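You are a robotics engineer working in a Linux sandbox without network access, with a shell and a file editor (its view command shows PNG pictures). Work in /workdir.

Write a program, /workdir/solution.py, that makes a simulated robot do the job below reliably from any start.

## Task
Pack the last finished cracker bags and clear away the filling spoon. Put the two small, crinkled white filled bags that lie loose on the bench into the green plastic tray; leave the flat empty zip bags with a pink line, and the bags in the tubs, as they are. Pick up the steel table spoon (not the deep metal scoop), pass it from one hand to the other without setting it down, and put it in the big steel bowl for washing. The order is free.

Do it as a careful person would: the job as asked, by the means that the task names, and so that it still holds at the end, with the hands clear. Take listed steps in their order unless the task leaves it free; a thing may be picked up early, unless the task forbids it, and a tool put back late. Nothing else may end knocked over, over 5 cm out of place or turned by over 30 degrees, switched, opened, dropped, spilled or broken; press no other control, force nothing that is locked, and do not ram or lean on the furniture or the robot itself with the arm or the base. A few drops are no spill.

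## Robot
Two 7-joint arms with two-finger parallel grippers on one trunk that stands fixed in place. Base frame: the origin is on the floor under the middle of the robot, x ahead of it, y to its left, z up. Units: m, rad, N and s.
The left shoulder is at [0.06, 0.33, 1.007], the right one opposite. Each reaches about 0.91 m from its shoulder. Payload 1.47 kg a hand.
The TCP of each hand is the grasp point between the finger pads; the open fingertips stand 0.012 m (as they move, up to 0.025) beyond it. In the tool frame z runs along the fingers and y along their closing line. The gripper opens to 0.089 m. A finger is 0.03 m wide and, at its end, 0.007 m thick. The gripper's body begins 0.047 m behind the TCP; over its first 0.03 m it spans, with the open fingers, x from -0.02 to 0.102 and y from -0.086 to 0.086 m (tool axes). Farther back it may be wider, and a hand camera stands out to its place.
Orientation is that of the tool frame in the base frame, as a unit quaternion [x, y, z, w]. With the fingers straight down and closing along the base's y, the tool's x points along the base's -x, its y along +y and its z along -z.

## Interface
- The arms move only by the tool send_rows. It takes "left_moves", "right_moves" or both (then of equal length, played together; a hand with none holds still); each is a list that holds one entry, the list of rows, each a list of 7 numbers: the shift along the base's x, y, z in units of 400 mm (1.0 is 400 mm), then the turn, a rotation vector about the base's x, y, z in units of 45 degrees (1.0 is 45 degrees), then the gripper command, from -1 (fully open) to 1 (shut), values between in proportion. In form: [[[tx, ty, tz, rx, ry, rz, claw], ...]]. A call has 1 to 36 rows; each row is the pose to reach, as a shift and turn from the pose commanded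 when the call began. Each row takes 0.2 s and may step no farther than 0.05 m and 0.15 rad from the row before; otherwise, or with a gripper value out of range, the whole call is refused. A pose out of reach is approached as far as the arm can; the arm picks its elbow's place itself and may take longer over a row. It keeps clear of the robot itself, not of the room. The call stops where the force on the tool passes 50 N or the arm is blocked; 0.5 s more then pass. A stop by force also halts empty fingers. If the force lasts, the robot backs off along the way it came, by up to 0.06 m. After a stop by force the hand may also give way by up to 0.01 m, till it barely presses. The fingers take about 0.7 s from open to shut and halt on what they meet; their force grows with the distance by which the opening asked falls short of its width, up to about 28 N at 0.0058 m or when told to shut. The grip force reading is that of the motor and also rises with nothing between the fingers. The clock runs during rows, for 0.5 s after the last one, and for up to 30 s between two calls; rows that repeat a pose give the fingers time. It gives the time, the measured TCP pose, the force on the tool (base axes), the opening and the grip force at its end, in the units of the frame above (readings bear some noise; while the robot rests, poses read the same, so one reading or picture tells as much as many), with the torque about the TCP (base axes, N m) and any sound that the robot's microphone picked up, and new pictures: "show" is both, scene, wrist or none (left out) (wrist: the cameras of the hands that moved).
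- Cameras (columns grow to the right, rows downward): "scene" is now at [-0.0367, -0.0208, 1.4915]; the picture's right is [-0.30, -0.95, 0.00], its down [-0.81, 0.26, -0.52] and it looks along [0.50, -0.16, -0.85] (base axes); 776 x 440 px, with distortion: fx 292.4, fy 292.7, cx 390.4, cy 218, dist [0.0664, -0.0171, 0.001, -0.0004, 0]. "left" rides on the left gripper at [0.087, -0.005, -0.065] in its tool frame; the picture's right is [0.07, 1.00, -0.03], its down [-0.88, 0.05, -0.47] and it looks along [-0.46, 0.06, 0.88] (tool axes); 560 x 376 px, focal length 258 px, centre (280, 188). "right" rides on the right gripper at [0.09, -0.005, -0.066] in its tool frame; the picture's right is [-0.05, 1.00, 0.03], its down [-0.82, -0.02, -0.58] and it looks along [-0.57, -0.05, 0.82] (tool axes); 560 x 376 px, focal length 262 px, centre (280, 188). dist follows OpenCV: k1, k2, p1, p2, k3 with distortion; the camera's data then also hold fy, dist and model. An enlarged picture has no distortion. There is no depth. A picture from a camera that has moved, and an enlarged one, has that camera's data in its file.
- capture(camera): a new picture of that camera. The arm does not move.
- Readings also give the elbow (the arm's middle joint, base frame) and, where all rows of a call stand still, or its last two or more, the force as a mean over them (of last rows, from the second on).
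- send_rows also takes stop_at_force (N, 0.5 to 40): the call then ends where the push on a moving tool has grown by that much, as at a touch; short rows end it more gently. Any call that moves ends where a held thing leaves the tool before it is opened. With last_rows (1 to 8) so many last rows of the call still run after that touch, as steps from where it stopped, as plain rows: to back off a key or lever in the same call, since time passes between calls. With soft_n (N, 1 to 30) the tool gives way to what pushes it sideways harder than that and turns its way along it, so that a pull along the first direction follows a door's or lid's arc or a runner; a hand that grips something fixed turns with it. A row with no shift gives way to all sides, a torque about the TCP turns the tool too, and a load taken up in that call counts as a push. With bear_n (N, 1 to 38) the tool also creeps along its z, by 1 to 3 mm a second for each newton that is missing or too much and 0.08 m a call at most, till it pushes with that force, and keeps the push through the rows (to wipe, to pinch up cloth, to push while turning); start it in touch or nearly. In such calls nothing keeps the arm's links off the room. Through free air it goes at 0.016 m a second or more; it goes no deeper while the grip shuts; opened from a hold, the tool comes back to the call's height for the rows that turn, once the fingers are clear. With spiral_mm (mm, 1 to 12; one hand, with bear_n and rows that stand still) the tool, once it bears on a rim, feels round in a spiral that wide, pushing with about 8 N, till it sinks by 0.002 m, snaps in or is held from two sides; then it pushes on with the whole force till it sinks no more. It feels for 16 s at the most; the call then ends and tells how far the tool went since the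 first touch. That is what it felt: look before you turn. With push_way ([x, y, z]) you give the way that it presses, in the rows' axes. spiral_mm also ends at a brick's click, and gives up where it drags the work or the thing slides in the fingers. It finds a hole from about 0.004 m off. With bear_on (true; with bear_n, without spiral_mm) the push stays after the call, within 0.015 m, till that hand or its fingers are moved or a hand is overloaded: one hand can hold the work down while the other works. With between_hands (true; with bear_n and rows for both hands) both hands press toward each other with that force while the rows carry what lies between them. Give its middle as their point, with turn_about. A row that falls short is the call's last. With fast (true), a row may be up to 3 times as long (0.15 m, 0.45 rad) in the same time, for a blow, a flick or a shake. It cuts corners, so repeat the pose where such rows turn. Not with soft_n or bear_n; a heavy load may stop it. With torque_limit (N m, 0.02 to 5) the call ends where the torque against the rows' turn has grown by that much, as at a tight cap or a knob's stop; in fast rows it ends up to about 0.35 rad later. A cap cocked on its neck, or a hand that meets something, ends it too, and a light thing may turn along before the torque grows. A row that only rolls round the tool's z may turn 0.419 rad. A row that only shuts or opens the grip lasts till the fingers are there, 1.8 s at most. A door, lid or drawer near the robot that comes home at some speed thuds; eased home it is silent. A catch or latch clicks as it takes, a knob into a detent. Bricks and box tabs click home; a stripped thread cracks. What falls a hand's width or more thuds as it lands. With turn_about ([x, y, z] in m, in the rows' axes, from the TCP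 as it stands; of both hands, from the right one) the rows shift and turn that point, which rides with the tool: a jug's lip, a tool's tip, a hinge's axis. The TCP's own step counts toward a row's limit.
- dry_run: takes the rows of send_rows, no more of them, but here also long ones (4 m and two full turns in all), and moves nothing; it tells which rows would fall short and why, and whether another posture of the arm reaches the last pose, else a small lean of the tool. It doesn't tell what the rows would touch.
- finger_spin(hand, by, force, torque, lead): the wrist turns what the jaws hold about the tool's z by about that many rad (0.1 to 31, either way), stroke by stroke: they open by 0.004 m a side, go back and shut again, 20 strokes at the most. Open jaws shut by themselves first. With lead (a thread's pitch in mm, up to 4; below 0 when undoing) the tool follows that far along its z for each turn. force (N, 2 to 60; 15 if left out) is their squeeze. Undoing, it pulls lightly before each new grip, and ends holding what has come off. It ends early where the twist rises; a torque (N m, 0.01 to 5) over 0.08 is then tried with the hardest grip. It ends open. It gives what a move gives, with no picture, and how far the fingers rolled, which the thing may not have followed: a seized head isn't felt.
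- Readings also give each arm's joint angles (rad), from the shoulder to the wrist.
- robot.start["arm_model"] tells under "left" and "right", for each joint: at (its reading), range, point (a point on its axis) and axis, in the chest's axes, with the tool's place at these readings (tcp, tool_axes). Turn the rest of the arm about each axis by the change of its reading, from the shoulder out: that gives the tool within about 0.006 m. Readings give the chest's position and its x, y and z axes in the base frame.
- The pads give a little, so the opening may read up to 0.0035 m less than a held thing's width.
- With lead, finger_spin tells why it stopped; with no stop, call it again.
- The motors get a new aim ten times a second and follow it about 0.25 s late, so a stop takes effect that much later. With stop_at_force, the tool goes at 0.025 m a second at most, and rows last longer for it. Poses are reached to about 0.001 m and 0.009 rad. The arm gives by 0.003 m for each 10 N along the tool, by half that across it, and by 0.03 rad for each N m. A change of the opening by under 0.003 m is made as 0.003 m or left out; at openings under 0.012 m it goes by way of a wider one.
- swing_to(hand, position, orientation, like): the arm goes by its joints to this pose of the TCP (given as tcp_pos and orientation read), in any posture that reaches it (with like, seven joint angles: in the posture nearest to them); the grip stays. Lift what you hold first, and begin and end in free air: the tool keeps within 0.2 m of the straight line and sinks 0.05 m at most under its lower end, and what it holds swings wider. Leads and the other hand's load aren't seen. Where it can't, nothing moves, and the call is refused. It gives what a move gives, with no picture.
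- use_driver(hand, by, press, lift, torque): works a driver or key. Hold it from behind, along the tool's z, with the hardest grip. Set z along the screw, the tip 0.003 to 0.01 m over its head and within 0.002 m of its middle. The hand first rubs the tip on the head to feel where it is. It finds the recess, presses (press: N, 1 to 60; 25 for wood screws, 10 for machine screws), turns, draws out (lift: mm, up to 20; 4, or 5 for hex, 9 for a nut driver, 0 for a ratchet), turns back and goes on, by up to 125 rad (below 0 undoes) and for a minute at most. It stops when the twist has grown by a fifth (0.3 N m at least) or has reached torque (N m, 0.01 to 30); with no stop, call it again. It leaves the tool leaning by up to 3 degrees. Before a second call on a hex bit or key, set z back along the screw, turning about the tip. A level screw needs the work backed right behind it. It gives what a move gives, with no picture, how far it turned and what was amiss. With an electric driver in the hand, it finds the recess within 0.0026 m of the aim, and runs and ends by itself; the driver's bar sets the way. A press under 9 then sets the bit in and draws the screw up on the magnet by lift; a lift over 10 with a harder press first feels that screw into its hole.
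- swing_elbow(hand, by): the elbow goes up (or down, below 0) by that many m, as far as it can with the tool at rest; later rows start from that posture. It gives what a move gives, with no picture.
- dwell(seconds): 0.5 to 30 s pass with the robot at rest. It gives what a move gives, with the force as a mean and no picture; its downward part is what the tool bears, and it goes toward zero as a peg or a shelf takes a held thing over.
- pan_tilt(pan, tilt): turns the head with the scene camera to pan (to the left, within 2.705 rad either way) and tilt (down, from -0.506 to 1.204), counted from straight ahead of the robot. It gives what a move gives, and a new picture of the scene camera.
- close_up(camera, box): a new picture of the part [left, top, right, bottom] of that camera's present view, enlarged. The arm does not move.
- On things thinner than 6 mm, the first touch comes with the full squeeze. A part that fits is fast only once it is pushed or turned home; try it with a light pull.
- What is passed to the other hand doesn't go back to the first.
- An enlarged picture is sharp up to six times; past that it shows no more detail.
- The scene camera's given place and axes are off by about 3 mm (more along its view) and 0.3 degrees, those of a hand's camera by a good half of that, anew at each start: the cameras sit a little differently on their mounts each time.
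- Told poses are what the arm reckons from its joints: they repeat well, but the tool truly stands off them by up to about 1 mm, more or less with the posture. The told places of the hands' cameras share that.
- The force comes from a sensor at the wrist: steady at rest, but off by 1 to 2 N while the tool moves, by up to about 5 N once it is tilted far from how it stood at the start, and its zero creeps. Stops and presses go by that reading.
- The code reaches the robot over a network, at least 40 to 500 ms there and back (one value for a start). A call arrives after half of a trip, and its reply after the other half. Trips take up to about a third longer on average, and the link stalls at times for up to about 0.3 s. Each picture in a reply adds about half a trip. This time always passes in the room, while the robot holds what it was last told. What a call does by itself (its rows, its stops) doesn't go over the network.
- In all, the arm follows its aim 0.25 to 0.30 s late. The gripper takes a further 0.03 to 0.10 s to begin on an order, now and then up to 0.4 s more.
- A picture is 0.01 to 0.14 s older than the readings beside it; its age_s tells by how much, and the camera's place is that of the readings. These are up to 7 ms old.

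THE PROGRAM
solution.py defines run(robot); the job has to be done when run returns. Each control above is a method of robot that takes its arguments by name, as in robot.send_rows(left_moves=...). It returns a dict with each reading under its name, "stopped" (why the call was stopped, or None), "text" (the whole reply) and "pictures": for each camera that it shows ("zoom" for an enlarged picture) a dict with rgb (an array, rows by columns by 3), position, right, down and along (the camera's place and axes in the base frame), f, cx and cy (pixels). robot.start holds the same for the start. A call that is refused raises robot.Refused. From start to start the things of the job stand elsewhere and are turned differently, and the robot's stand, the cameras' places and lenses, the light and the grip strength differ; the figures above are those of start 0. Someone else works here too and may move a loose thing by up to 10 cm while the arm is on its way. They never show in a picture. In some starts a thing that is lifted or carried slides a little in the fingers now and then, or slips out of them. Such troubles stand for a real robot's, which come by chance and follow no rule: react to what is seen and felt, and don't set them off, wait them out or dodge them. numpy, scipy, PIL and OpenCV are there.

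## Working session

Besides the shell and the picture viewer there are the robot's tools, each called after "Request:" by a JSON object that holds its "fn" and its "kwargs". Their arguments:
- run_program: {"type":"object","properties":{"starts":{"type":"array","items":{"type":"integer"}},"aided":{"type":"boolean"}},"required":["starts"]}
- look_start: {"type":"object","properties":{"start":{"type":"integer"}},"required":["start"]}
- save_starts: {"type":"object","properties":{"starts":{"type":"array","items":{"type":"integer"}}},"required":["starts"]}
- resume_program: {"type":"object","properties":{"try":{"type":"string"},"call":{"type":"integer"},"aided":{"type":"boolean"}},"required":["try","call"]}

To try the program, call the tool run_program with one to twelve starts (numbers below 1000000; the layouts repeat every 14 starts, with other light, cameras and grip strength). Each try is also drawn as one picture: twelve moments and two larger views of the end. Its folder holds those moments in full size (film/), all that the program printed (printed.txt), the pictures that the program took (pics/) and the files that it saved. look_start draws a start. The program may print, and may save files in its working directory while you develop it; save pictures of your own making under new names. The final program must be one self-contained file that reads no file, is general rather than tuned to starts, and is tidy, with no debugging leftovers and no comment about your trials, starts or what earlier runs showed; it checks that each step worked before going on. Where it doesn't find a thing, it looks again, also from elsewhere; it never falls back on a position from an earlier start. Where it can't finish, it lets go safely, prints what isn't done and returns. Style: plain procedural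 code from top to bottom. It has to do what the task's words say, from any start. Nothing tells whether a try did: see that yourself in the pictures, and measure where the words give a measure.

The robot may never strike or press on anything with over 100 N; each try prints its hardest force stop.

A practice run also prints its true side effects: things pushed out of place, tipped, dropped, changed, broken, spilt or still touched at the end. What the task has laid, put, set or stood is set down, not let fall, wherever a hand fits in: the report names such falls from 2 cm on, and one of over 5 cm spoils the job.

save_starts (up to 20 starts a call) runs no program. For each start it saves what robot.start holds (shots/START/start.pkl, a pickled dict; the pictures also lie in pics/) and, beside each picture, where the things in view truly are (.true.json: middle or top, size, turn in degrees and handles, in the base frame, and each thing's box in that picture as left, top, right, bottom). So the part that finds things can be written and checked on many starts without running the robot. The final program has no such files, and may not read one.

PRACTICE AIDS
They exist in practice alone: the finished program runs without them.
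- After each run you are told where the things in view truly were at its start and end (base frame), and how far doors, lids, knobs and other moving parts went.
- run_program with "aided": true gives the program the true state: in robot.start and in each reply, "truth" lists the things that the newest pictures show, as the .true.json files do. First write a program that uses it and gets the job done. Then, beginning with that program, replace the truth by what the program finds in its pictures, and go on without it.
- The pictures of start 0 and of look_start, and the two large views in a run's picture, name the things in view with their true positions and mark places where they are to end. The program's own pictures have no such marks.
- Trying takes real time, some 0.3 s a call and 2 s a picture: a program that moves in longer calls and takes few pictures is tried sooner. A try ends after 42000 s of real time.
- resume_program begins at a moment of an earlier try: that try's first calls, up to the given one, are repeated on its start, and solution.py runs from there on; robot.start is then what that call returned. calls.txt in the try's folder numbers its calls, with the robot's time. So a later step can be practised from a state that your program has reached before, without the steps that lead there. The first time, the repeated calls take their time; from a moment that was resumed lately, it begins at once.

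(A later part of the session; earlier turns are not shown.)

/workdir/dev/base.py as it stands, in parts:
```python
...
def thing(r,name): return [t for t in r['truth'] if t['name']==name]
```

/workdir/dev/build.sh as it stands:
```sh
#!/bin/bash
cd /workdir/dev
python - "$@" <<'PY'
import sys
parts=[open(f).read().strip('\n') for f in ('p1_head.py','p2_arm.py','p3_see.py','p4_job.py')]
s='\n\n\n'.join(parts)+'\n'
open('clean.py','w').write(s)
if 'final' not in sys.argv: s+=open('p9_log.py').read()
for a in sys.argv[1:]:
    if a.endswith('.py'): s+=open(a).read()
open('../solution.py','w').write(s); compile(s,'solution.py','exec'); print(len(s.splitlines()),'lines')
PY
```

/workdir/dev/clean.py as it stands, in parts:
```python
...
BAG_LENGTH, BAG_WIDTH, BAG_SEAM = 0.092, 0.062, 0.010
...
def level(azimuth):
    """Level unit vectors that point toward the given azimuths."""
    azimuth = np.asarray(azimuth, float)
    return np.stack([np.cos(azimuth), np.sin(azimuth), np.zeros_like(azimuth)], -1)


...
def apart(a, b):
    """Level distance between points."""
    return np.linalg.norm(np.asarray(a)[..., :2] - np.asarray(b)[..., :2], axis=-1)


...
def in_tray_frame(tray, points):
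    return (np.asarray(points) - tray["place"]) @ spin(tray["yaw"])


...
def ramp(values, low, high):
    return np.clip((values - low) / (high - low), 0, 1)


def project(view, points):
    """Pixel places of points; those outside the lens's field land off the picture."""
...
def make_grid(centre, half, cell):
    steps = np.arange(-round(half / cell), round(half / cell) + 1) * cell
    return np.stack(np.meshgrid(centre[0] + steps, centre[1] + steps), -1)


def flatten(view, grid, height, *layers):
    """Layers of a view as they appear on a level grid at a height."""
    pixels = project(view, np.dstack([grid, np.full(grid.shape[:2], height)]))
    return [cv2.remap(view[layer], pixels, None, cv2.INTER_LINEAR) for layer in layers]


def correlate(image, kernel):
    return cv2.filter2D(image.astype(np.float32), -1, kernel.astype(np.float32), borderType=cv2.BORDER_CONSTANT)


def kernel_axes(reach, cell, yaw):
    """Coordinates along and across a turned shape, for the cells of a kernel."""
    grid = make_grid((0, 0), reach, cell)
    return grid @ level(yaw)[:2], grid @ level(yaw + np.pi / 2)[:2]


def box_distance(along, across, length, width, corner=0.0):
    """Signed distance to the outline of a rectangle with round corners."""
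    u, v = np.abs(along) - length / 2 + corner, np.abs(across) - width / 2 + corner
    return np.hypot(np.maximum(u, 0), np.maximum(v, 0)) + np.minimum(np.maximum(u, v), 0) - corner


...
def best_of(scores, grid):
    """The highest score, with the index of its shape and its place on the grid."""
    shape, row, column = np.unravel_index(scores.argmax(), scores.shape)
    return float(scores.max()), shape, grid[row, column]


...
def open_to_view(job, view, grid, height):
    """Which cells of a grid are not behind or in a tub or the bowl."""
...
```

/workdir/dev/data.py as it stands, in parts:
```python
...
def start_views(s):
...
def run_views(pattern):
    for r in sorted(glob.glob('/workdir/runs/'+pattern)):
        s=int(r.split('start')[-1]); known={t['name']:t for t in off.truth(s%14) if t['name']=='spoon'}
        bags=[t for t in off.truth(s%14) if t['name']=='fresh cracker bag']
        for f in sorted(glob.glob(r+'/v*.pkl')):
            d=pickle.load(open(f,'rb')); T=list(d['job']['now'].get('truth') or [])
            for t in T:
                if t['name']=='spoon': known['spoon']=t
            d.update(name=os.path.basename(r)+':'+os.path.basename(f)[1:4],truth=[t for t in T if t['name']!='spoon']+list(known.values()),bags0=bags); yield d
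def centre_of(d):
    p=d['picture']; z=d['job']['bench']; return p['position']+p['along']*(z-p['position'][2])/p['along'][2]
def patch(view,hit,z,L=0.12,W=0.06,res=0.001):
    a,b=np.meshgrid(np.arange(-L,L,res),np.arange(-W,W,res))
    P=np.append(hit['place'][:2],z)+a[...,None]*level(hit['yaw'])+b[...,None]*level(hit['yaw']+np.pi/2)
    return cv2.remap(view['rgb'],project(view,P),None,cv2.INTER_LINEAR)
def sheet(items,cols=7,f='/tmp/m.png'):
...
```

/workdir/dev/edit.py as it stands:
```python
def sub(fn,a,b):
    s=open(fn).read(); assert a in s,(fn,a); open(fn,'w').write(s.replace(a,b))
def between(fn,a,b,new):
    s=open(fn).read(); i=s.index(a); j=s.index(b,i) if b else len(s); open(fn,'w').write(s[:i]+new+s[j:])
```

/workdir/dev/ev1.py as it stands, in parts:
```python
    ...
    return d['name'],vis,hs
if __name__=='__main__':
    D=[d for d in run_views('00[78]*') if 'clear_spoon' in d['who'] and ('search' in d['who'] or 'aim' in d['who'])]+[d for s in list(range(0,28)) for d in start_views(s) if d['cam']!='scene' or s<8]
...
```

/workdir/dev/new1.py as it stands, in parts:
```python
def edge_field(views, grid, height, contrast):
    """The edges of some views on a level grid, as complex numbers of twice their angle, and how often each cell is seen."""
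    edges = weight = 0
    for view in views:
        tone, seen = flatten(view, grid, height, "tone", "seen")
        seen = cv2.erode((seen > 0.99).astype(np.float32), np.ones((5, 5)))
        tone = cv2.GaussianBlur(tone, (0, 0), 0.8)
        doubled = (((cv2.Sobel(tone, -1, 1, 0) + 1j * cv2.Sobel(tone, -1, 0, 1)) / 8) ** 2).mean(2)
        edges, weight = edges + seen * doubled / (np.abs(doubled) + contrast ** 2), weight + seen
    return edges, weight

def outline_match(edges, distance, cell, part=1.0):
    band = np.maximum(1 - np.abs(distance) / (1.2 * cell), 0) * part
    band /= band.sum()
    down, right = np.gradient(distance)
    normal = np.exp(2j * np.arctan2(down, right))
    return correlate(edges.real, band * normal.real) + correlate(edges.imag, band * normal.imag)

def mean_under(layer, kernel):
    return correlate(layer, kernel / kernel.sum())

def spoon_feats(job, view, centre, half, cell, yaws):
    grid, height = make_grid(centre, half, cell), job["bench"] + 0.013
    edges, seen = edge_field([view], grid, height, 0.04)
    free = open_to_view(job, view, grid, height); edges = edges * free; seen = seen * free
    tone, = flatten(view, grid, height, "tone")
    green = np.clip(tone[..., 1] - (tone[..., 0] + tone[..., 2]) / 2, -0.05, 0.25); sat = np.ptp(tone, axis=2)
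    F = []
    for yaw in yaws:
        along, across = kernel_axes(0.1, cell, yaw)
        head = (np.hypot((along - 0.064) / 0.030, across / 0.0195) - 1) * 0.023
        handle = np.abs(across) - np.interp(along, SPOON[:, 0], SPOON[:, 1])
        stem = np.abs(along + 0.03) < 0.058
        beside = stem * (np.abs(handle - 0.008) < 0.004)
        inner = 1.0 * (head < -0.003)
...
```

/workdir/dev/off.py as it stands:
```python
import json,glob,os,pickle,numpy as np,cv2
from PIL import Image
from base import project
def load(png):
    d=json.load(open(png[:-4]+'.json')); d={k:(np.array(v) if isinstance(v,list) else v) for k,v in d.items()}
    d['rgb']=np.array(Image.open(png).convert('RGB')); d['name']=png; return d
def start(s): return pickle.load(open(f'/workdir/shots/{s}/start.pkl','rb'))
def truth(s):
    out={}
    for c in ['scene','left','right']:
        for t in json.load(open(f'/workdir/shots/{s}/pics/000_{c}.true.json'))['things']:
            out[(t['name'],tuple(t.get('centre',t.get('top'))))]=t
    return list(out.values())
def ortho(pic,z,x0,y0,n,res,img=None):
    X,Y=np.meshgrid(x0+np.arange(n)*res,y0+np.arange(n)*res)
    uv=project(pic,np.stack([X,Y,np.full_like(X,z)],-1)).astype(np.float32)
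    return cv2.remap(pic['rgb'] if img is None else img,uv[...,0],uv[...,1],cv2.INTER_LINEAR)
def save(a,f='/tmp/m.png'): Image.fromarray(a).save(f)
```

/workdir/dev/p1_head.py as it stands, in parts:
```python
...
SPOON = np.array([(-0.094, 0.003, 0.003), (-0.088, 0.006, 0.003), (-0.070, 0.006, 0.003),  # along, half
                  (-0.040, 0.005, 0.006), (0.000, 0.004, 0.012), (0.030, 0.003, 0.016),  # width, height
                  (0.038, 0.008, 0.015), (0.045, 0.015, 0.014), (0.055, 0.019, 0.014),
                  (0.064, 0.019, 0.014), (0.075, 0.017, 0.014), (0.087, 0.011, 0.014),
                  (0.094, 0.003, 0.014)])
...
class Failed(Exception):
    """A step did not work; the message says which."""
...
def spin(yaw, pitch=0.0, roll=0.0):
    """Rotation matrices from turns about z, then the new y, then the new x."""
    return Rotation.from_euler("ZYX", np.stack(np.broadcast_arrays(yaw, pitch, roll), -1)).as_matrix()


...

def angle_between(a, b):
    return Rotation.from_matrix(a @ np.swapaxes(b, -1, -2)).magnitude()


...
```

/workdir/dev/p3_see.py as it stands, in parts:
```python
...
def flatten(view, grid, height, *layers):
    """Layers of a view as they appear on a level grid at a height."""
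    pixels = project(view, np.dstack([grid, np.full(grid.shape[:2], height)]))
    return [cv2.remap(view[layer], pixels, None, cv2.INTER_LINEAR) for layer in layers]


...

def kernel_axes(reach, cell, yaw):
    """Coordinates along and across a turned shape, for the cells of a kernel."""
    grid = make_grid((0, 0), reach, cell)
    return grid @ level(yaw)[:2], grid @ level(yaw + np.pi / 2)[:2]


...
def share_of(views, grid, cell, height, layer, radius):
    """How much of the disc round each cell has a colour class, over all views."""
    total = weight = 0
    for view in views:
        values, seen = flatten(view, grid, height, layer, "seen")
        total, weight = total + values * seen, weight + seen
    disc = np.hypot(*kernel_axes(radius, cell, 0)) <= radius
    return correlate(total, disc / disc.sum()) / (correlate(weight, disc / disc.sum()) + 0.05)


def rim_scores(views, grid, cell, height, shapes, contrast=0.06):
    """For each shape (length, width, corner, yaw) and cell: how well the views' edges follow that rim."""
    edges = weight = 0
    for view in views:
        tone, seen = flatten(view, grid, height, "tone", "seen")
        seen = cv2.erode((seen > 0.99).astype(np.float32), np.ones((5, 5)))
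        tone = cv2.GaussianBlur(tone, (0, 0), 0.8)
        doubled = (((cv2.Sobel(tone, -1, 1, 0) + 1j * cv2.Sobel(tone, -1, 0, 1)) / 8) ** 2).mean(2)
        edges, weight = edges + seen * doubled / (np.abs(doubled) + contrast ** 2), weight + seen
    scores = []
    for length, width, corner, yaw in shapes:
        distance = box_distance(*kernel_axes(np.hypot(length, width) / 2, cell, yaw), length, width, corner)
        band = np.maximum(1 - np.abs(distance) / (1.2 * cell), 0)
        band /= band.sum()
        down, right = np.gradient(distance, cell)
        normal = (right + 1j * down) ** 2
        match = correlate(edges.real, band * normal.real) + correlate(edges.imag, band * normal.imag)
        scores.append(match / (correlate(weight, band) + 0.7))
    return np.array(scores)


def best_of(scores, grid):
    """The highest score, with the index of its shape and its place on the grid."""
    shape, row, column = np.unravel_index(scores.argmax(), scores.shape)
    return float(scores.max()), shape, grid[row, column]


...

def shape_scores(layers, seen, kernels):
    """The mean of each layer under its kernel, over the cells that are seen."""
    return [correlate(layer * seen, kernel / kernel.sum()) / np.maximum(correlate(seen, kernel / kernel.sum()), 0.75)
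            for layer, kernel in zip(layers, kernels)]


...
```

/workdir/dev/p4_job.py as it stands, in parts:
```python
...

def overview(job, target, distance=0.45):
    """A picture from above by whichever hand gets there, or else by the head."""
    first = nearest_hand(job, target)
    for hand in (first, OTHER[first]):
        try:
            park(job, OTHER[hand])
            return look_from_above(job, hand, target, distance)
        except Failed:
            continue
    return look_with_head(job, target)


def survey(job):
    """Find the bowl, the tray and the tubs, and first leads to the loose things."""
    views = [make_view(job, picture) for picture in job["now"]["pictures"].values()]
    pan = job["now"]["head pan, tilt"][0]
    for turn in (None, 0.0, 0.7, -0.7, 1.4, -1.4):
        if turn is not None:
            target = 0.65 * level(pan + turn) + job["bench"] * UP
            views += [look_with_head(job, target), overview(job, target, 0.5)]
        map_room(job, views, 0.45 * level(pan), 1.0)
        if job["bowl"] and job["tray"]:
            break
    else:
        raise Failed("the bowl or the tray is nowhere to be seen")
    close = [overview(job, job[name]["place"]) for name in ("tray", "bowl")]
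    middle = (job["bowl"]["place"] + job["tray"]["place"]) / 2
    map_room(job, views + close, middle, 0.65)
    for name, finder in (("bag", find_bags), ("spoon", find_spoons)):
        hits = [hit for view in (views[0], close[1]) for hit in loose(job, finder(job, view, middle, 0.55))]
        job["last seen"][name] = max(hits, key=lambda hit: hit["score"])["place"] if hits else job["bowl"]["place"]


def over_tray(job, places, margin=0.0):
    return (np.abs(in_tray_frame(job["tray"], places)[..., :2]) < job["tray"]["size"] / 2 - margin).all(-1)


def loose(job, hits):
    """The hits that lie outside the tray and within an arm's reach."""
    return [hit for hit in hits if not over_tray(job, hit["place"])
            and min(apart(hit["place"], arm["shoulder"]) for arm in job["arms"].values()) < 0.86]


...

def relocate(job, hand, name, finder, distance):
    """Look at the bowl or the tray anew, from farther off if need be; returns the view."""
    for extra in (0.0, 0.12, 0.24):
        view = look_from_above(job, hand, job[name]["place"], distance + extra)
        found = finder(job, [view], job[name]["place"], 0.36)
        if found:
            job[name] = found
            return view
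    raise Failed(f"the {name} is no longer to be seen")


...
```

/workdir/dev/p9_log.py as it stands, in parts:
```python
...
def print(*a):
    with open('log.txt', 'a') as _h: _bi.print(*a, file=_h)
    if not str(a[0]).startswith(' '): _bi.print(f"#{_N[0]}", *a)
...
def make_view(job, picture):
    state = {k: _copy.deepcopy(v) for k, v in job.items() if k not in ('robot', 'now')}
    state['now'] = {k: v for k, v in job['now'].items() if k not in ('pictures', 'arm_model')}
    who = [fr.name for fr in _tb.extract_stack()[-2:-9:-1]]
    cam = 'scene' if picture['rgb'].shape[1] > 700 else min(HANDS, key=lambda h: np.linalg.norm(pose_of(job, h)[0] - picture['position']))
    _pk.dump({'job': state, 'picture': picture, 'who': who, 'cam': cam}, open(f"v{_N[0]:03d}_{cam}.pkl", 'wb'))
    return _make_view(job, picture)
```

View /tmp/m.png

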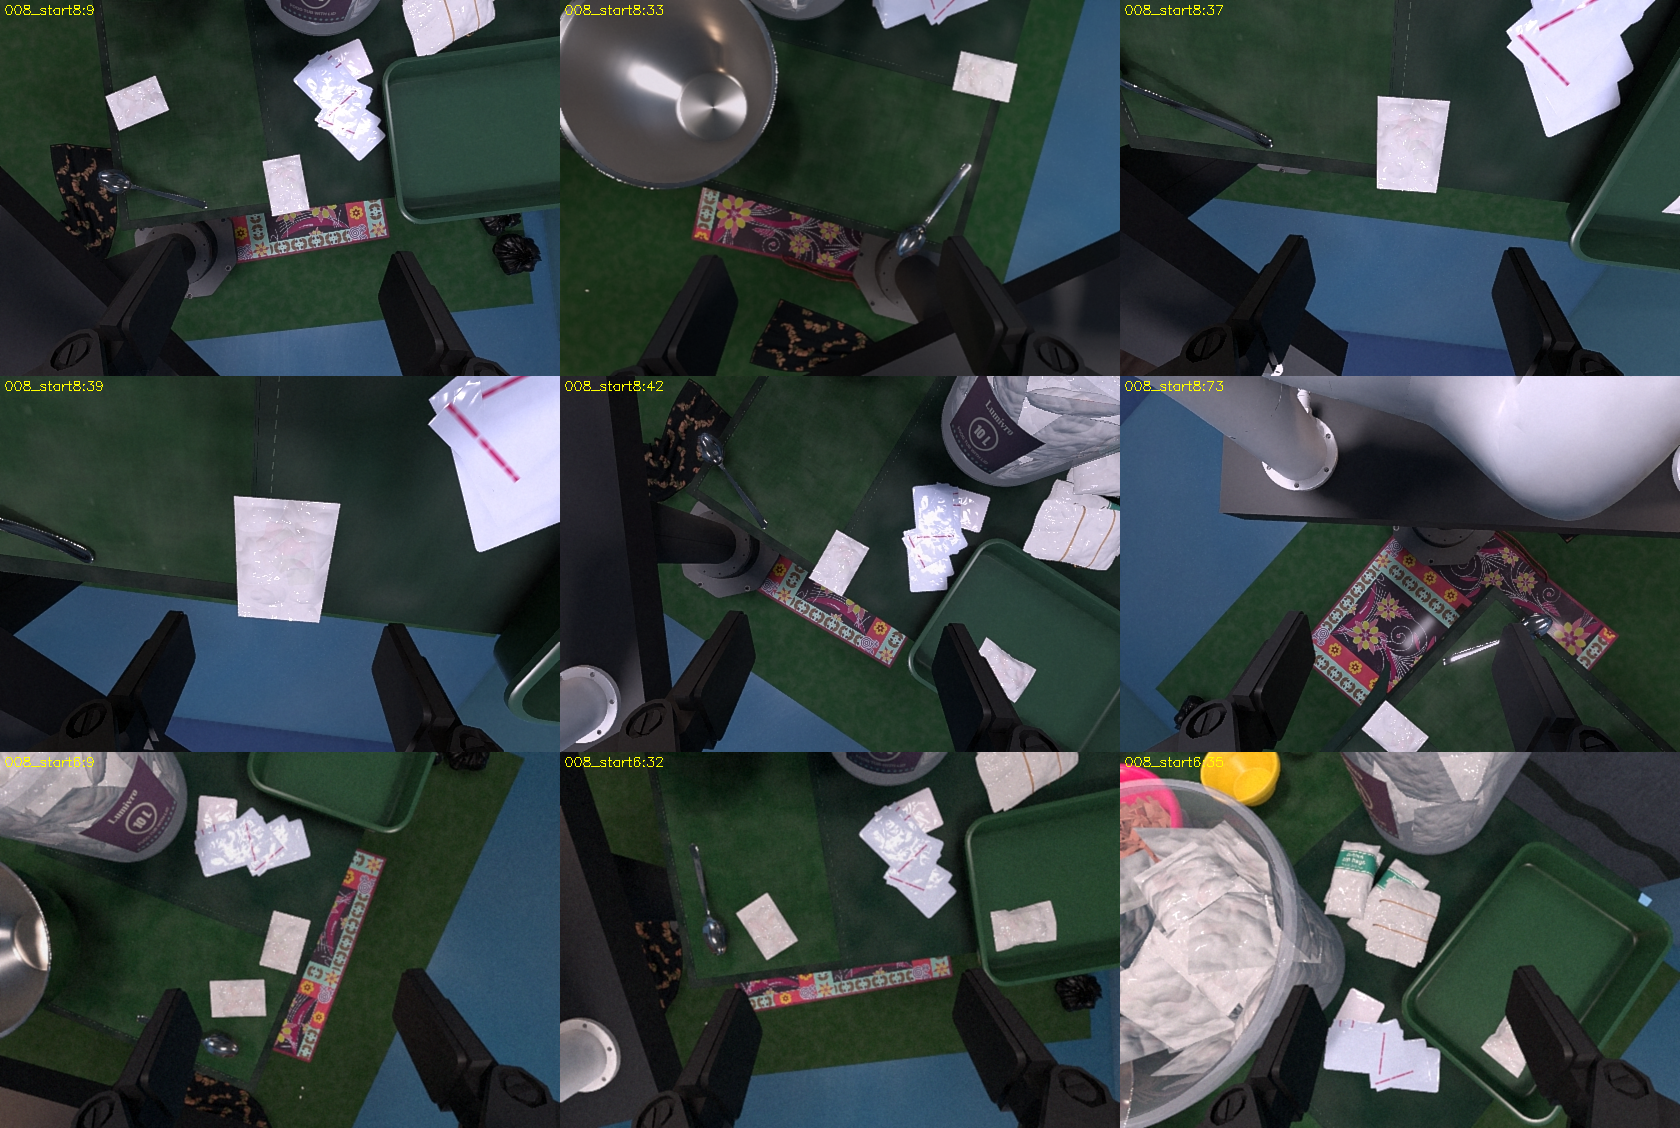

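```bash
cd /workdir/dev && cat > new2.py <<'EOF'
def mean_under(layer, kernel):
    return correlate(layer, kernel / kernel.sum())

def bag_feats(job, view, centre, half, cell, yaws):
    height = job["bench"] + BAG_SEAM
    grid = make_grid(centre, half, cell)
    white, pink, tone, seen = flatten(view, grid, height, "white", "pink", "tone", "seen")
    seen = (seen > 0.99) * open_to_view(job, view, grid, height)
    light, dark = white * seen, (1 - white) * seen
    chroma = np.dstack([tone[..., 0] - tone[..., 1], tone[..., 0] - tone[..., 2]])
    F = []
    for yaw in yaws:
        along, across = kernel_axes(0.07, cell, yaw)
        distance = box_distance(along, across, BAG_LENGTH, BAG_WIDTH)
        inner, outer = (ramp(np.abs(distance - shift), 0.004 + cell / 2, 0.004 - cell / 2) for shift in (-0.005, 0.005))
        ends = np.abs(along) - BAG_LENGTH / 2 > np.abs(across) - BAG_WIDTH / 2
        sides = [mean_under(light, inner * side) + mean_under(dark, outer * side) - 1
                 for side in (ends * (along > 0), ends * (along < 0), ~ends * (across > 0), ~ends * (across < 0))]
        core = 1.0 * (distance < -0.005)
        w = np.maximum(mean_under(seen, core), 0.05)
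        spread = [np.sqrt(np.maximum(mean_under(chroma[..., k] ** 2 * seen, core) / w - (mean_under(chroma[..., k] * seen, core) / w) ** 2, 0)) for k in (0, 1)]
        F.append([*np.sort(sides, 0), mean_under(dark, core), mean_under(pink * seen, core), *spread])
    F = np.array(F)
    return grid, F, np.maximum(F[:, :4], 0).mean(1) - 2 * F[:, 4]

def cands(job, view, centre, half):
    yaws = np.radians(np.arange(0, 180, 6)); grid, F, S = bag_feats(job, view, centre, half, 0.0035, yaws); out = []
    hs = []
    while len(hs) < 5 and S.max() > 0.35:
        score, shape, place = best_of(S, grid); hs.append({"place": np.append(place, 0), "yaw": yaws[shape], "score": score}); S = S * (apart(grid, place) > 0.055)
    for rough in hs:
        y = rough['yaw'] + np.radians(np.arange(-4, 4.1, 2)); g, F2, S2 = bag_feats(job, view, rough['place'], 0.08, 0.0015, y)
        k, i, j = np.unravel_index(S2.argmax(), S2.shape)
        out.append({'place': np.append(g[i, j], job['bench']), 'yaw': y[k], 'score': float(S2.max()), 'rough': rough['score'], 'F': F2[k, :, i, j]})
    return out
EOF
cat > ev2.py <<'EOF'
from data import *
import time,itertools
from multiprocessing import Pool
cv2.setNumThreads(1); np.set_printoptions(linewidth=200,suppress=True)
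exec(open('new2.py').read())
def one(d):
    job=d['job']; v=make_view(job,d['picture'])
    bags=[np.array(t['centre']) for t in d['truth'] if t['name']=='fresh cracker bag']
    bags=[b for b in bags if not over_tray(job,b) and b[2]<job['bench']+0.04]
    c=centre_of(d) if d['cam']!='scene' else (job['bowl']['place']+job['tray']['place'])/2
    hs=loose(job,cands(job,v,c,0.25 if 'aim' in d['who'] else 0.45))
    for h in hs:
        h['ok']=any(apart(h['place'],b)<0.025 for b in bags+[np.array(t['centre']) for t in d.get('bags0',[])]); h['im']=patch(v,h,job['bench']+0.01,0.08,0.055); h['name']=d['name']; h['kind']='aim' if 'aim' in d['who'] else 'scene' if d['cam']=='scene' else 'over'
    miss=[]
    for b in bags:
        pts=b+0.045*level(np.arange(8)*np.pi/4)
        if apart(b,c)<0.18 and cv2.remap(v['seen'],project(v,pts[None]),None,cv2.INTER_LINEAR).min()>0.5 and open_to_view(job,v,pts[None,:,:2],b[2]).all() and not any(apart(h['place'],b)<0.025 for h in hs): miss.append(d['name'])
    return miss,hs
if __name__=='__main__':
    D=[d for d in run_views('00[789]*') if ('search' in d['who'] or 'aim' in d['who'] or 'overview' in d['who'])]+[d for s in list(range(0,28)) for d in start_views(s)]
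    t=time.time(); R=Pool(2).map(one,D,4); print(len(R),time.time()-t); pickle.dump(R,open('/tmp/R2.pkl','wb'))
    print('missed',sum([m for m,_ in R],[]))
    H=[h for _,hs in R for h in hs]; T=sorted([h for h in H if h['ok']],key=lambda h:h['score']); F=sorted([h for h in H if not h['ok']],key=lambda h:-h['score'])
    for name,L in (('true',T),('false',F)):
        print(name,len(L)); print(np.round(np.percentile([[h['score'],h['rough'],*h['F']] for h in L],[0,5,25,50,75,95,100],axis=0),3))
    sheet([(h['im'],h['name'],f"{h['score']:.2f} {h['F'][0]:.2f} {h['F'][5]:.3f} {h['F'][6]:.3f}") for h in T[:40]+F[:40]],10)
EOF
export OMP_NUM_THREADS=1 OPENBLAS_NUM_THREADS=1; python ev2.py
```

```text
192 203.58392930030823
missed []
true 238
[[ 0.419  0.402 -1.    -0.831  0.436  0.837 -0.    -0.     0.004  0.004]
 [ 0.571  0.537 -0.481  0.398  0.836  0.902 -0.    -0.     0.006  0.008]
 [ 0.834  0.799  0.668  0.843  0.913  0.944 -0.    -0.     0.009  0.01 ]
 [ 0.912  0.869  0.863  0.904  0.958  0.975  0.     0.     0.01   0.012]
 [ 0.959  0.906  0.929  0.955  0.978  0.986  0.     0.     0.012  0.014]
 [ 0.988  0.936  0.979  0.987  0.995  0.997  0.     0.     0.015  0.018]
 [ 0.997  0.957  0.995  0.996  0.999  1.     0.     0.     0.023  0.03 ]]
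false 253
[[ 0.37   0.355 -1.    -0.953  0.254  0.672 -0.    -0.     0.002  0.003]
 [ 0.394  0.378 -0.63  -0.179  0.583  0.782 -0.    -0.     0.005  0.006]
 [ 0.448  0.429  0.019  0.114  0.754  0.89   0.     0.     0.017  0.02 ]
 [ 0.514  0.489  0.042  0.222  0.884  0.934  0.     0.004  0.027  0.027]
 [ 0.54   0.517  0.117  0.271  0.924  0.957  0.     0.016  0.033  0.044]
 [ 0.591  0.565  0.165  0.304  0.95   0.977  0.007  0.035  0.058  0.059]
 [ 0.603  0.576  0.304  0.895  0.977  0.991  0.136  0.068  0.104  0.074]]
```

View /tmp/m.png

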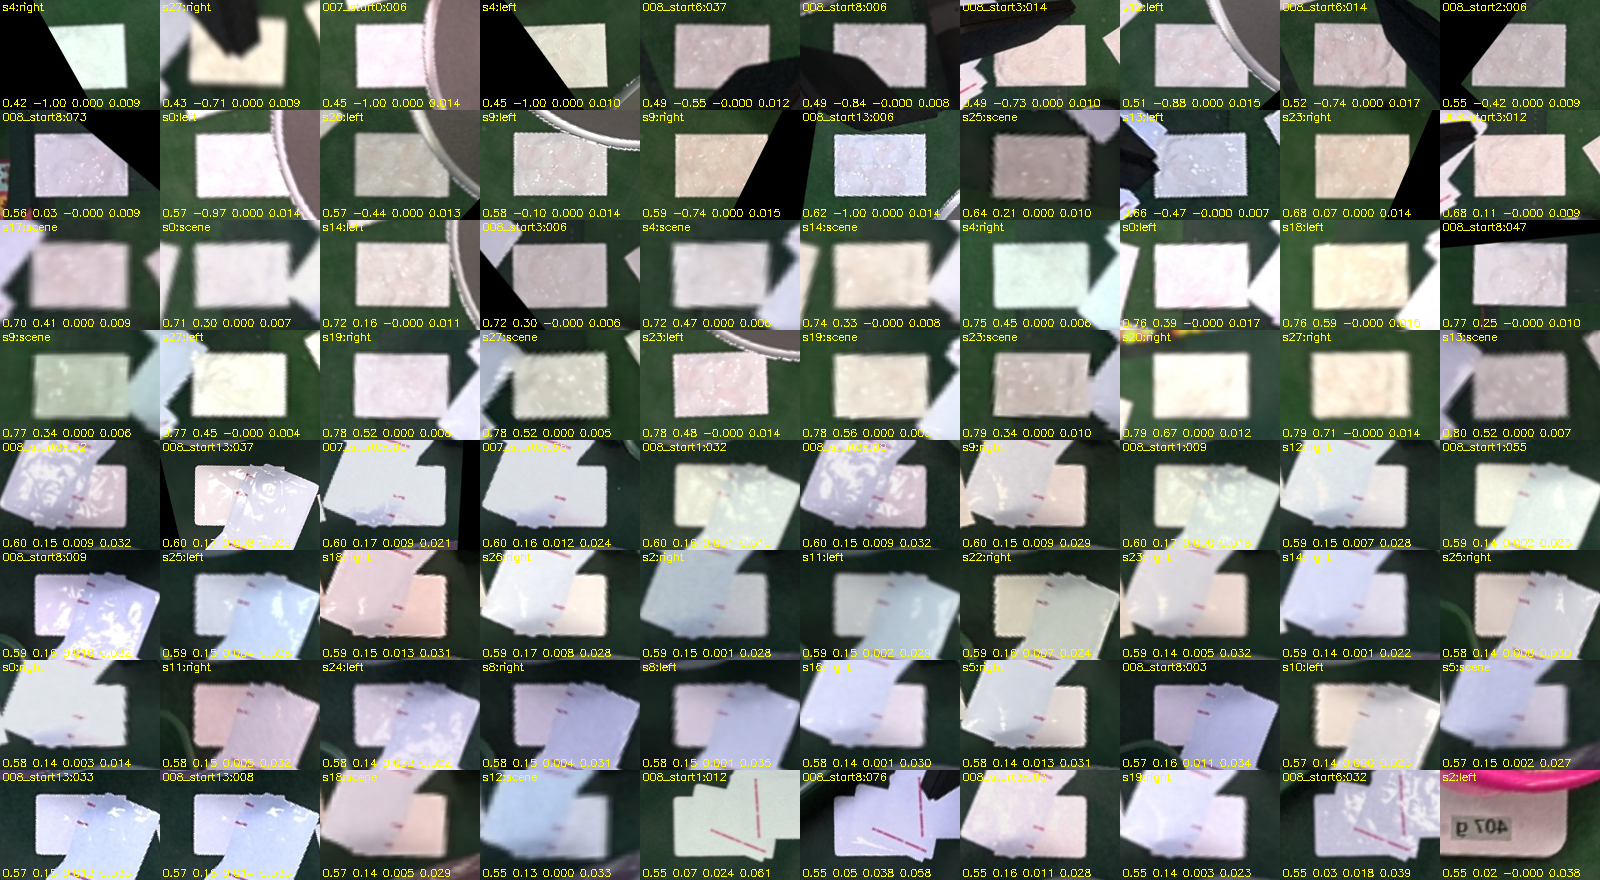

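```bash
cd /workdir/dev && cp -r /workdir/dev /tmp/dev_bak1 2>/dev/null; python - <<'EOF'
from edit import *
f='p3_see.py'
between(f,'def rim_scores(','def best_of(','''def edge_field(views, grid, height, contrast):
    """Edges on a level grid, as complex numbers with twice their angle, and how many views see each cell."""
    edges = weight = 0
    for view in views:
        tone, seen = flatten(view, grid, height, "tone", "seen")
        seen = cv2.erode((seen > 0.99).astype(np.float32), np.ones((5, 5)))
        tone = cv2.GaussianBlur(tone, (0, 0), 0.8)
        doubled = (((cv2.Sobel(tone, -1, 1, 0) + 1j * cv2.Sobel(tone, -1, 0, 1)) / 8) ** 2).mean(2)
        edges, weight = edges + seen * doubled / (np.abs(doubled) + contrast ** 2), weight + seen
    return edges, weight


def outline_band(distance, cell):
    return ramp(np.abs(distance), 1.2 * cell, 0)


def outline_match(edges, distance, cell, part=1.0):
    """How well edges follow (a part of) the outline whose signed distance is given."""
    band = outline_band(distance, cell) * part
    kernel = band / band.sum() * np.exp(2j * np.arctan2(*np.gradient(distance)))
    return correlate(edges.real, kernel.real) + correlate(edges.imag, kernel.imag)


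def rim_scores(views, grid, cell, height, shapes, contrast=0.06):
    """For each shape (length, width, corner, yaw) and cell: how well the views' edges follow that rim."""
    edges, weight = edge_field(views, grid, height, contrast)
    scores = []
    for length, width, corner, yaw in shapes:
        distance = box_distance(*kernel_axes(np.hypot(length, width) / 2, cell, yaw), length, width, corner)
        scores.append(outline_match(edges, distance, cell) / (mean_under(weight, outline_band(distance, cell)) + 0.7))
    return np.array(scores)


''')
sub(f,'''def kernel_axes(''','''def mean_under(image, kernel):
    return correlate(image, kernel / kernel.sum())


def kernel_axes(''')
sub(f,"correlate(total, disc / disc.sum()) / (correlate(weight, disc / disc.sum()) + 0.05)","mean_under(total, disc) / (mean_under(weight, disc) + 0.05)")
between(f,'def shape_scores(',None,'''def bag_scores(job, view, grid, cell, yaws):
    """For each turn and cell, the match of a filled bag: a white rectangle of its size without a pink line."""
    height = job["bench"] + BAG_SEAM
    white, pink, seen = flatten(view, grid, height, "white", "pink", "seen")
    seen = cv2.erode(((seen > 0.99) & open_to_view(job, view, grid, height)).astype(np.float32), np.ones((3, 3)))
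    slopes = np.gradient(white) * seen
    scores = []
    for yaw in yaws:
        distance = box_distance(*kernel_axes(0.066, cell, yaw), BAG_LENGTH, BAG_WIDTH)
        inward = -ramp(np.abs(distance), 0.009, 0.001) * np.gradient(distance) / (2 * BAG_LENGTH + 2 * BAG_WIDTH)
        flaws = mean_under((2 * (1 - white) + 10 * pink) * seen, distance < -0.007)
        scores.append(sum(map(correlate, slopes, inward)) - flaws)
    return np.array(scores)


def spoon_scores(job, view, grid, cell, yaws):
    """For each turn and cell, the match of the spoon: a glinting oval head and a thin handle, on green."""
    height = job["bench"] + SPOON[-1, 2]
    edges = edge_field([view], grid, height, 0.04)[0] * open_to_view(job, view, grid, height)
    red, green, blue = np.moveaxis(flatten(view, grid, height, "tone")[0], 2, 0)
    greenness, reddish = np.clip(green - (red + blue) / 2, -0.05, 0.25), ramp(red - green, 0.15, 0.3)
    scores = []
    for yaw in yaws:
        along, across = kernel_axes(0.1, cell, yaw)
        head = (np.hypot((along - 0.064) / 0.030, across / 0.0195) - 1) * 0.023
        handle = np.abs(across) - np.interp(along, SPOON[:, 0], SPOON[:, 1])
        stem = np.abs(along + 0.03) < 0.058
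        on_head, on_handle, beside = head < -0.003, stem & (handle < 0), stem & (np.abs(handle - 0.008) < 0.004)
        ground = np.minimum(mean_under(greenness, beside & (across > 0)), mean_under(greenness, beside & (across < 0)))
        score = 2 * ramp(mean_under(np.abs(edges), on_head), 0.2, 0.7)
        for outline, part, area in ((head, 1.0, on_head), (handle, stem, on_handle)):
            score *= np.sqrt(np.maximum(outline_match(edges, outline, cell, part), 0))
            score *= ramp(ground - mean_under(greenness, area), 0, 0.12) * ramp(mean_under(reddish, area), 0.4, 0.1)
        scores.append(score)
    return np.array(scores)


def over_tray(job, places, margin=0.0):
    return (np.abs(in_tray_frame(job["tray"], places)[..., :2]) < job["tray"]["size"] / 2 - margin).all(-1)


def find_loose(job, name, view, centre, half, least=0.62):
    """The bags or spoons that a view shows outside the tray and within reach, best first."""
    score_shapes, span = {"bag": (bag_scores, 180), "spoon": (spoon_scores, 360)}[name]
    grid, yaws = make_grid(centre, half, 0.0035), np.radians(np.arange(0, span, 5))
    reach = np.min([apart(grid, arm["shoulder"]) for arm in job["arms"].values()], 0)
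    scores = score_shapes(job, view, grid, 0.0035, yaws) * (reach < 0.86) * ~over_tray(job, at_height(grid, 0.0))
    hits = []
    for _ in range(3):
        score, shape, near = best_of(scores, grid)
        if score < least / 3:
            break
        scores *= apart(grid, near) > 0.04
        fine, turns = make_grid(near, 0.115, 0.0015), yaws[shape] + np.radians(np.arange(-4, 5))
        score, shape, place = best_of(score_shapes(job, view, fine, 0.0015, turns) * (apart(fine, near) < 0.015), fine)
        if score > least:
            hits.append({"place": at_height(place, job["bench"]), "yaw": turns[shape], "score": score})
    return sorted(hits, key=lambda hit: -hit["score"])
''')
sub(f,"np.dstack([grid, np.full(grid.shape[:2], height)])","at_height(grid, height)")
sub('p1_head.py','''def angle_between(''','''def at_height(places, height):
    """The points at a height over or under some places."""
    return np.insert(np.asarray(places, float)[..., :2], 2, height, axis=-1)


def angle_between(''')
f='p4_job.py'
between(f,'    for name, finder in (("bag", find_bags)','def relocate(','''    for name in ("bag", "spoon"):
        note_leads(job, name, [hit for view in views[:1] + close for hit in find_loose(job, name, view, middle, 0.55)])


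def note_leads(job, name, hits):
    """Put the places of new hits, best first, at the head of the places to look for a thing."""
    for hit in sorted(hits, key=lambda hit: hit["score"]):
        job["leads"][name] = [hit["place"]] + [lead for lead in job["leads"][name] if apart(lead, hit["place"]) > 0.05]


def search(job, name):
    """A loose thing, looked for where it was last seen and then from places all round."""
    leads, hits = job["leads"][name][:3] or [job["bowl"]["place"]], []
    around = sorted(leads[0] + 0.28 * level(np.arange(6) * np.pi / 3), key=np.linalg.norm)
    for target in at_height(leads + around, job["bench"]):
        hits += find_loose(job, name, overview(job, target, 0.42), target, 0.36, 0.5)
        if any(hit["score"] > 0.72 for hit in hits):
            break
    if not hits:
        raise Failed(f"no loose {name} is to be seen")
    note_leads(job, name, hits)
    return max(hits, key=lambda hit: hit["score"])


''')
EOF
./build.sh && cat > ev3.py <<'EOF'
from data import *
import time,itertools
from multiprocessing import Pool
cv2.setNumThreads(1); np.set_printoptions(linewidth=200,suppress=True)
NAME=sys.argv[1]; PAT=sys.argv[2]; NS=int(sys.argv[3]) if len(sys.argv)>3 else 0
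for a in sys.argv[4:]: exec(open(a).read())
def one(d):
    job=d['job']; v=make_view(job,d['picture'])
    T=[t for t in d['truth'] if t['name']==('fresh cracker bag' if NAME=='bag' else 'spoon')]
    T=[t for t in T if not over_tray(job,t['centre']) and t['centre'][2]<job['bench']+0.04]
    c=centre_of(d) if d['cam']!='scene' else (job['bowl']['place']+job['tray']['place'])/2
    if d['who']==['start'] and T: c=np.array(T[0]['centre'])
    hs=find_loose(job,NAME,v,c,0.25 if 'aim' in d['who'] else 0.36,0.25 if NAME=='spoon' else 0.4)
    for h in hs:
        h['err']=[0,0,0]; h['ok']=False
        for t in T+(d.get('bags0',[]) if NAME=='bag' else []):
            if apart(h['place'],t['centre'])<0.025 and (NAME=='bag' or np.cos(h['yaw']-np.radians(t['yaw']))>0.98):
                h['ok']=True; e=(h['place']-t['centre'])@spin(np.radians(t['yaw'])); h['err']=[e[0]*1000,e[1]*1000,(np.degrees(h['yaw'])-t['yaw']+45)%90-45]; break
        h['im']=patch(v,h,job['bench']+0.012,*((0.08,0.055) if NAME=='bag' else (0.115,0.05))); h['name']=d['name'].replace('_start','s'); h['kind']='aim' if 'aim' in d['who'] else 'scene' if d['cam']=='scene' else 'over'
    miss=[]
    for t in T:
        b=np.array(t['centre']); pts=b+(0.045*level(np.arange(8)*np.pi/4) if NAME=='bag' else np.outer([-0.08,0,0.08],level(np.radians(t['yaw']))))
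        if apart(b,c)<0.15 and cv2.remap(v['seen'],project(v,pts[None]),None,cv2.INTER_LINEAR).min()>0.5 and open_to_view(job,v,pts[None,:,:2],b[2]).all() and not any(h['ok'] and apart(h['place'],b)<0.025 for h in hs): miss.append(d['name'])
    return miss,hs
if __name__=='__main__':
    mine=lambda w: ('survey' in w and 'overview' in w) or (('search' in w or 'aim' in w) and any('spoon' in x for x in w)==(NAME=='spoon'))
    D=[d for d in run_views(PAT) if mine(d['who'])]+[d for s in range(NS) for d in start_views(s) if d['cam']!='scene' or s<10]
    t=time.time(); R=Pool(2).map(one,D,4); print(len(R),time.time()-t); pickle.dump(R,open('/tmp/R3.pkl','wb'))
    print('missed',sum([m for m,_ in R],[]))
    H=[h for _,hs in R for h in hs]; T=sorted([h for h in H if h['ok']],key=lambda h:h['score']); F=sorted([h for h in H if not h['ok']],key=lambda h:-h['score'])
    for name,L in (('true',T),('true aim',[h for h in T if h['kind']=='aim']),('false',F)):
        if L: print(name,len(L)); print(np.round(np.percentile([[h['score'],*h['err']] for h in L],[0,5,25,50,75,95,100],axis=0).T[:4 if 'aim' in name else 1],2))
    n=10 if NAME=='bag' else 7
    sheet([(h['im'],h['name'],f"{h['score']:.2f}") for h in T[:3*n]+F[:2*n]],n)
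EOF
export OMP_NUM_THREADS=1 OPENBLAS_NUM_THREADS=1; python ev3.py spoon '00[78]*' 28; cp /tmp/m.png /tmp/m1.png; python ev3.py bag '00[78]*' 10
```

```text
1167 lines
116 124.08010745048523
missed []
true 94
[[0.52 0.57 1.08 1.18 1.26 1.35 1.42]]
true aim 25
[[  0.52   0.53   1.06   1.2    1.3    1.38   1.42]
 [-19.32 -17.27  -3.52  -1.49  -0.39   1.3    3.19]
 [ -4.25  -3.81  -2.83  -1.17   1.35   3.21   3.27]
 [ -3.    -1.8    0.     0.     0.     1.     1.  ]]
false 41
[[0.26 0.27 0.32 0.37 0.53 0.72 1.05]]
102 23.67614769935608
missed []
true 145
[[0.45 0.56 0.86 0.92 0.95 0.97 0.98]]
true aim 45
[[ 0.45  0.67  0.93  0.96  0.97  0.98  0.98]
 [-4.62 -4.02 -2.52 -0.81  1.96  3.39  3.8 ]
 [-8.86 -4.83 -1.94 -0.19  1.41  3.33  6.25]
 [-1.    0.    0.    0.    0.    1.    1.  ]]
false 51
[[0.4  0.4  0.42 0.45 0.49 0.53 0.56]]
```

View /tmp/m1.png

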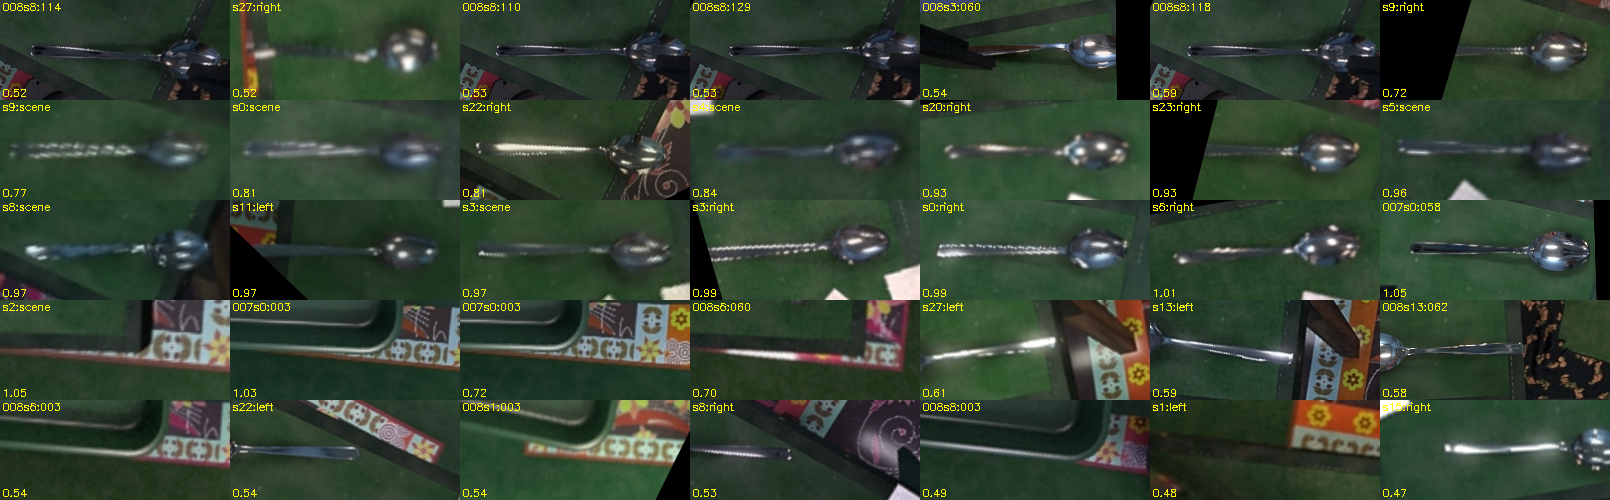

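```bash
cd /workdir/dev && cat > /tmp/q.py <<'EOF'
import sys; sys.path.insert(0,'/workdir/dev')
from data import *
R=pickle.load(open('/tmp/R3.pkl','rb'))
EOF
python - <<'EOF'
from edit import *
f='p3_see.py'
sub(f,'''        score = 2 * ramp(mean_under(np.abs(edges), on_head), 0.2, 0.7)
''','''        shoulders = (np.abs(head - 0.012) < 0.005) & (along < 0.06) & (np.abs(across) > 0.012)
        glints, clutter = (mean_under(np.abs(edges), area) for area in (on_head, shoulders))
        score = 2 * ramp(glints, 0.2, 0.7) * ramp(glints - clutter, 0.1, 0.4)
''')
EOF
./build.sh; export OMP_NUM_THREADS=1 OPENBLAS_NUM_THREADS=1; python ev3.py spoon '00[78]*' 28
```

```text
1169 lines
116 126.16705632209778
missed []
true 92
[[0.45 0.74 1.09 1.18 1.25 1.35 1.42]]
true aim 23
[[  0.45   0.5    1.12   1.21   1.31   1.39   1.42]
 [-18.27 -17.15  -3.03  -1.48  -0.5    1.01   3.19]
 [ -4.25  -3.88  -3.17  -1.31   1.27   2.29   4.67]
 [ -1.    -1.     0.     0.     0.     1.     1.  ]]
false 20
[[0.25 0.26 0.33 0.41 0.48 0.82 0.91]]
```

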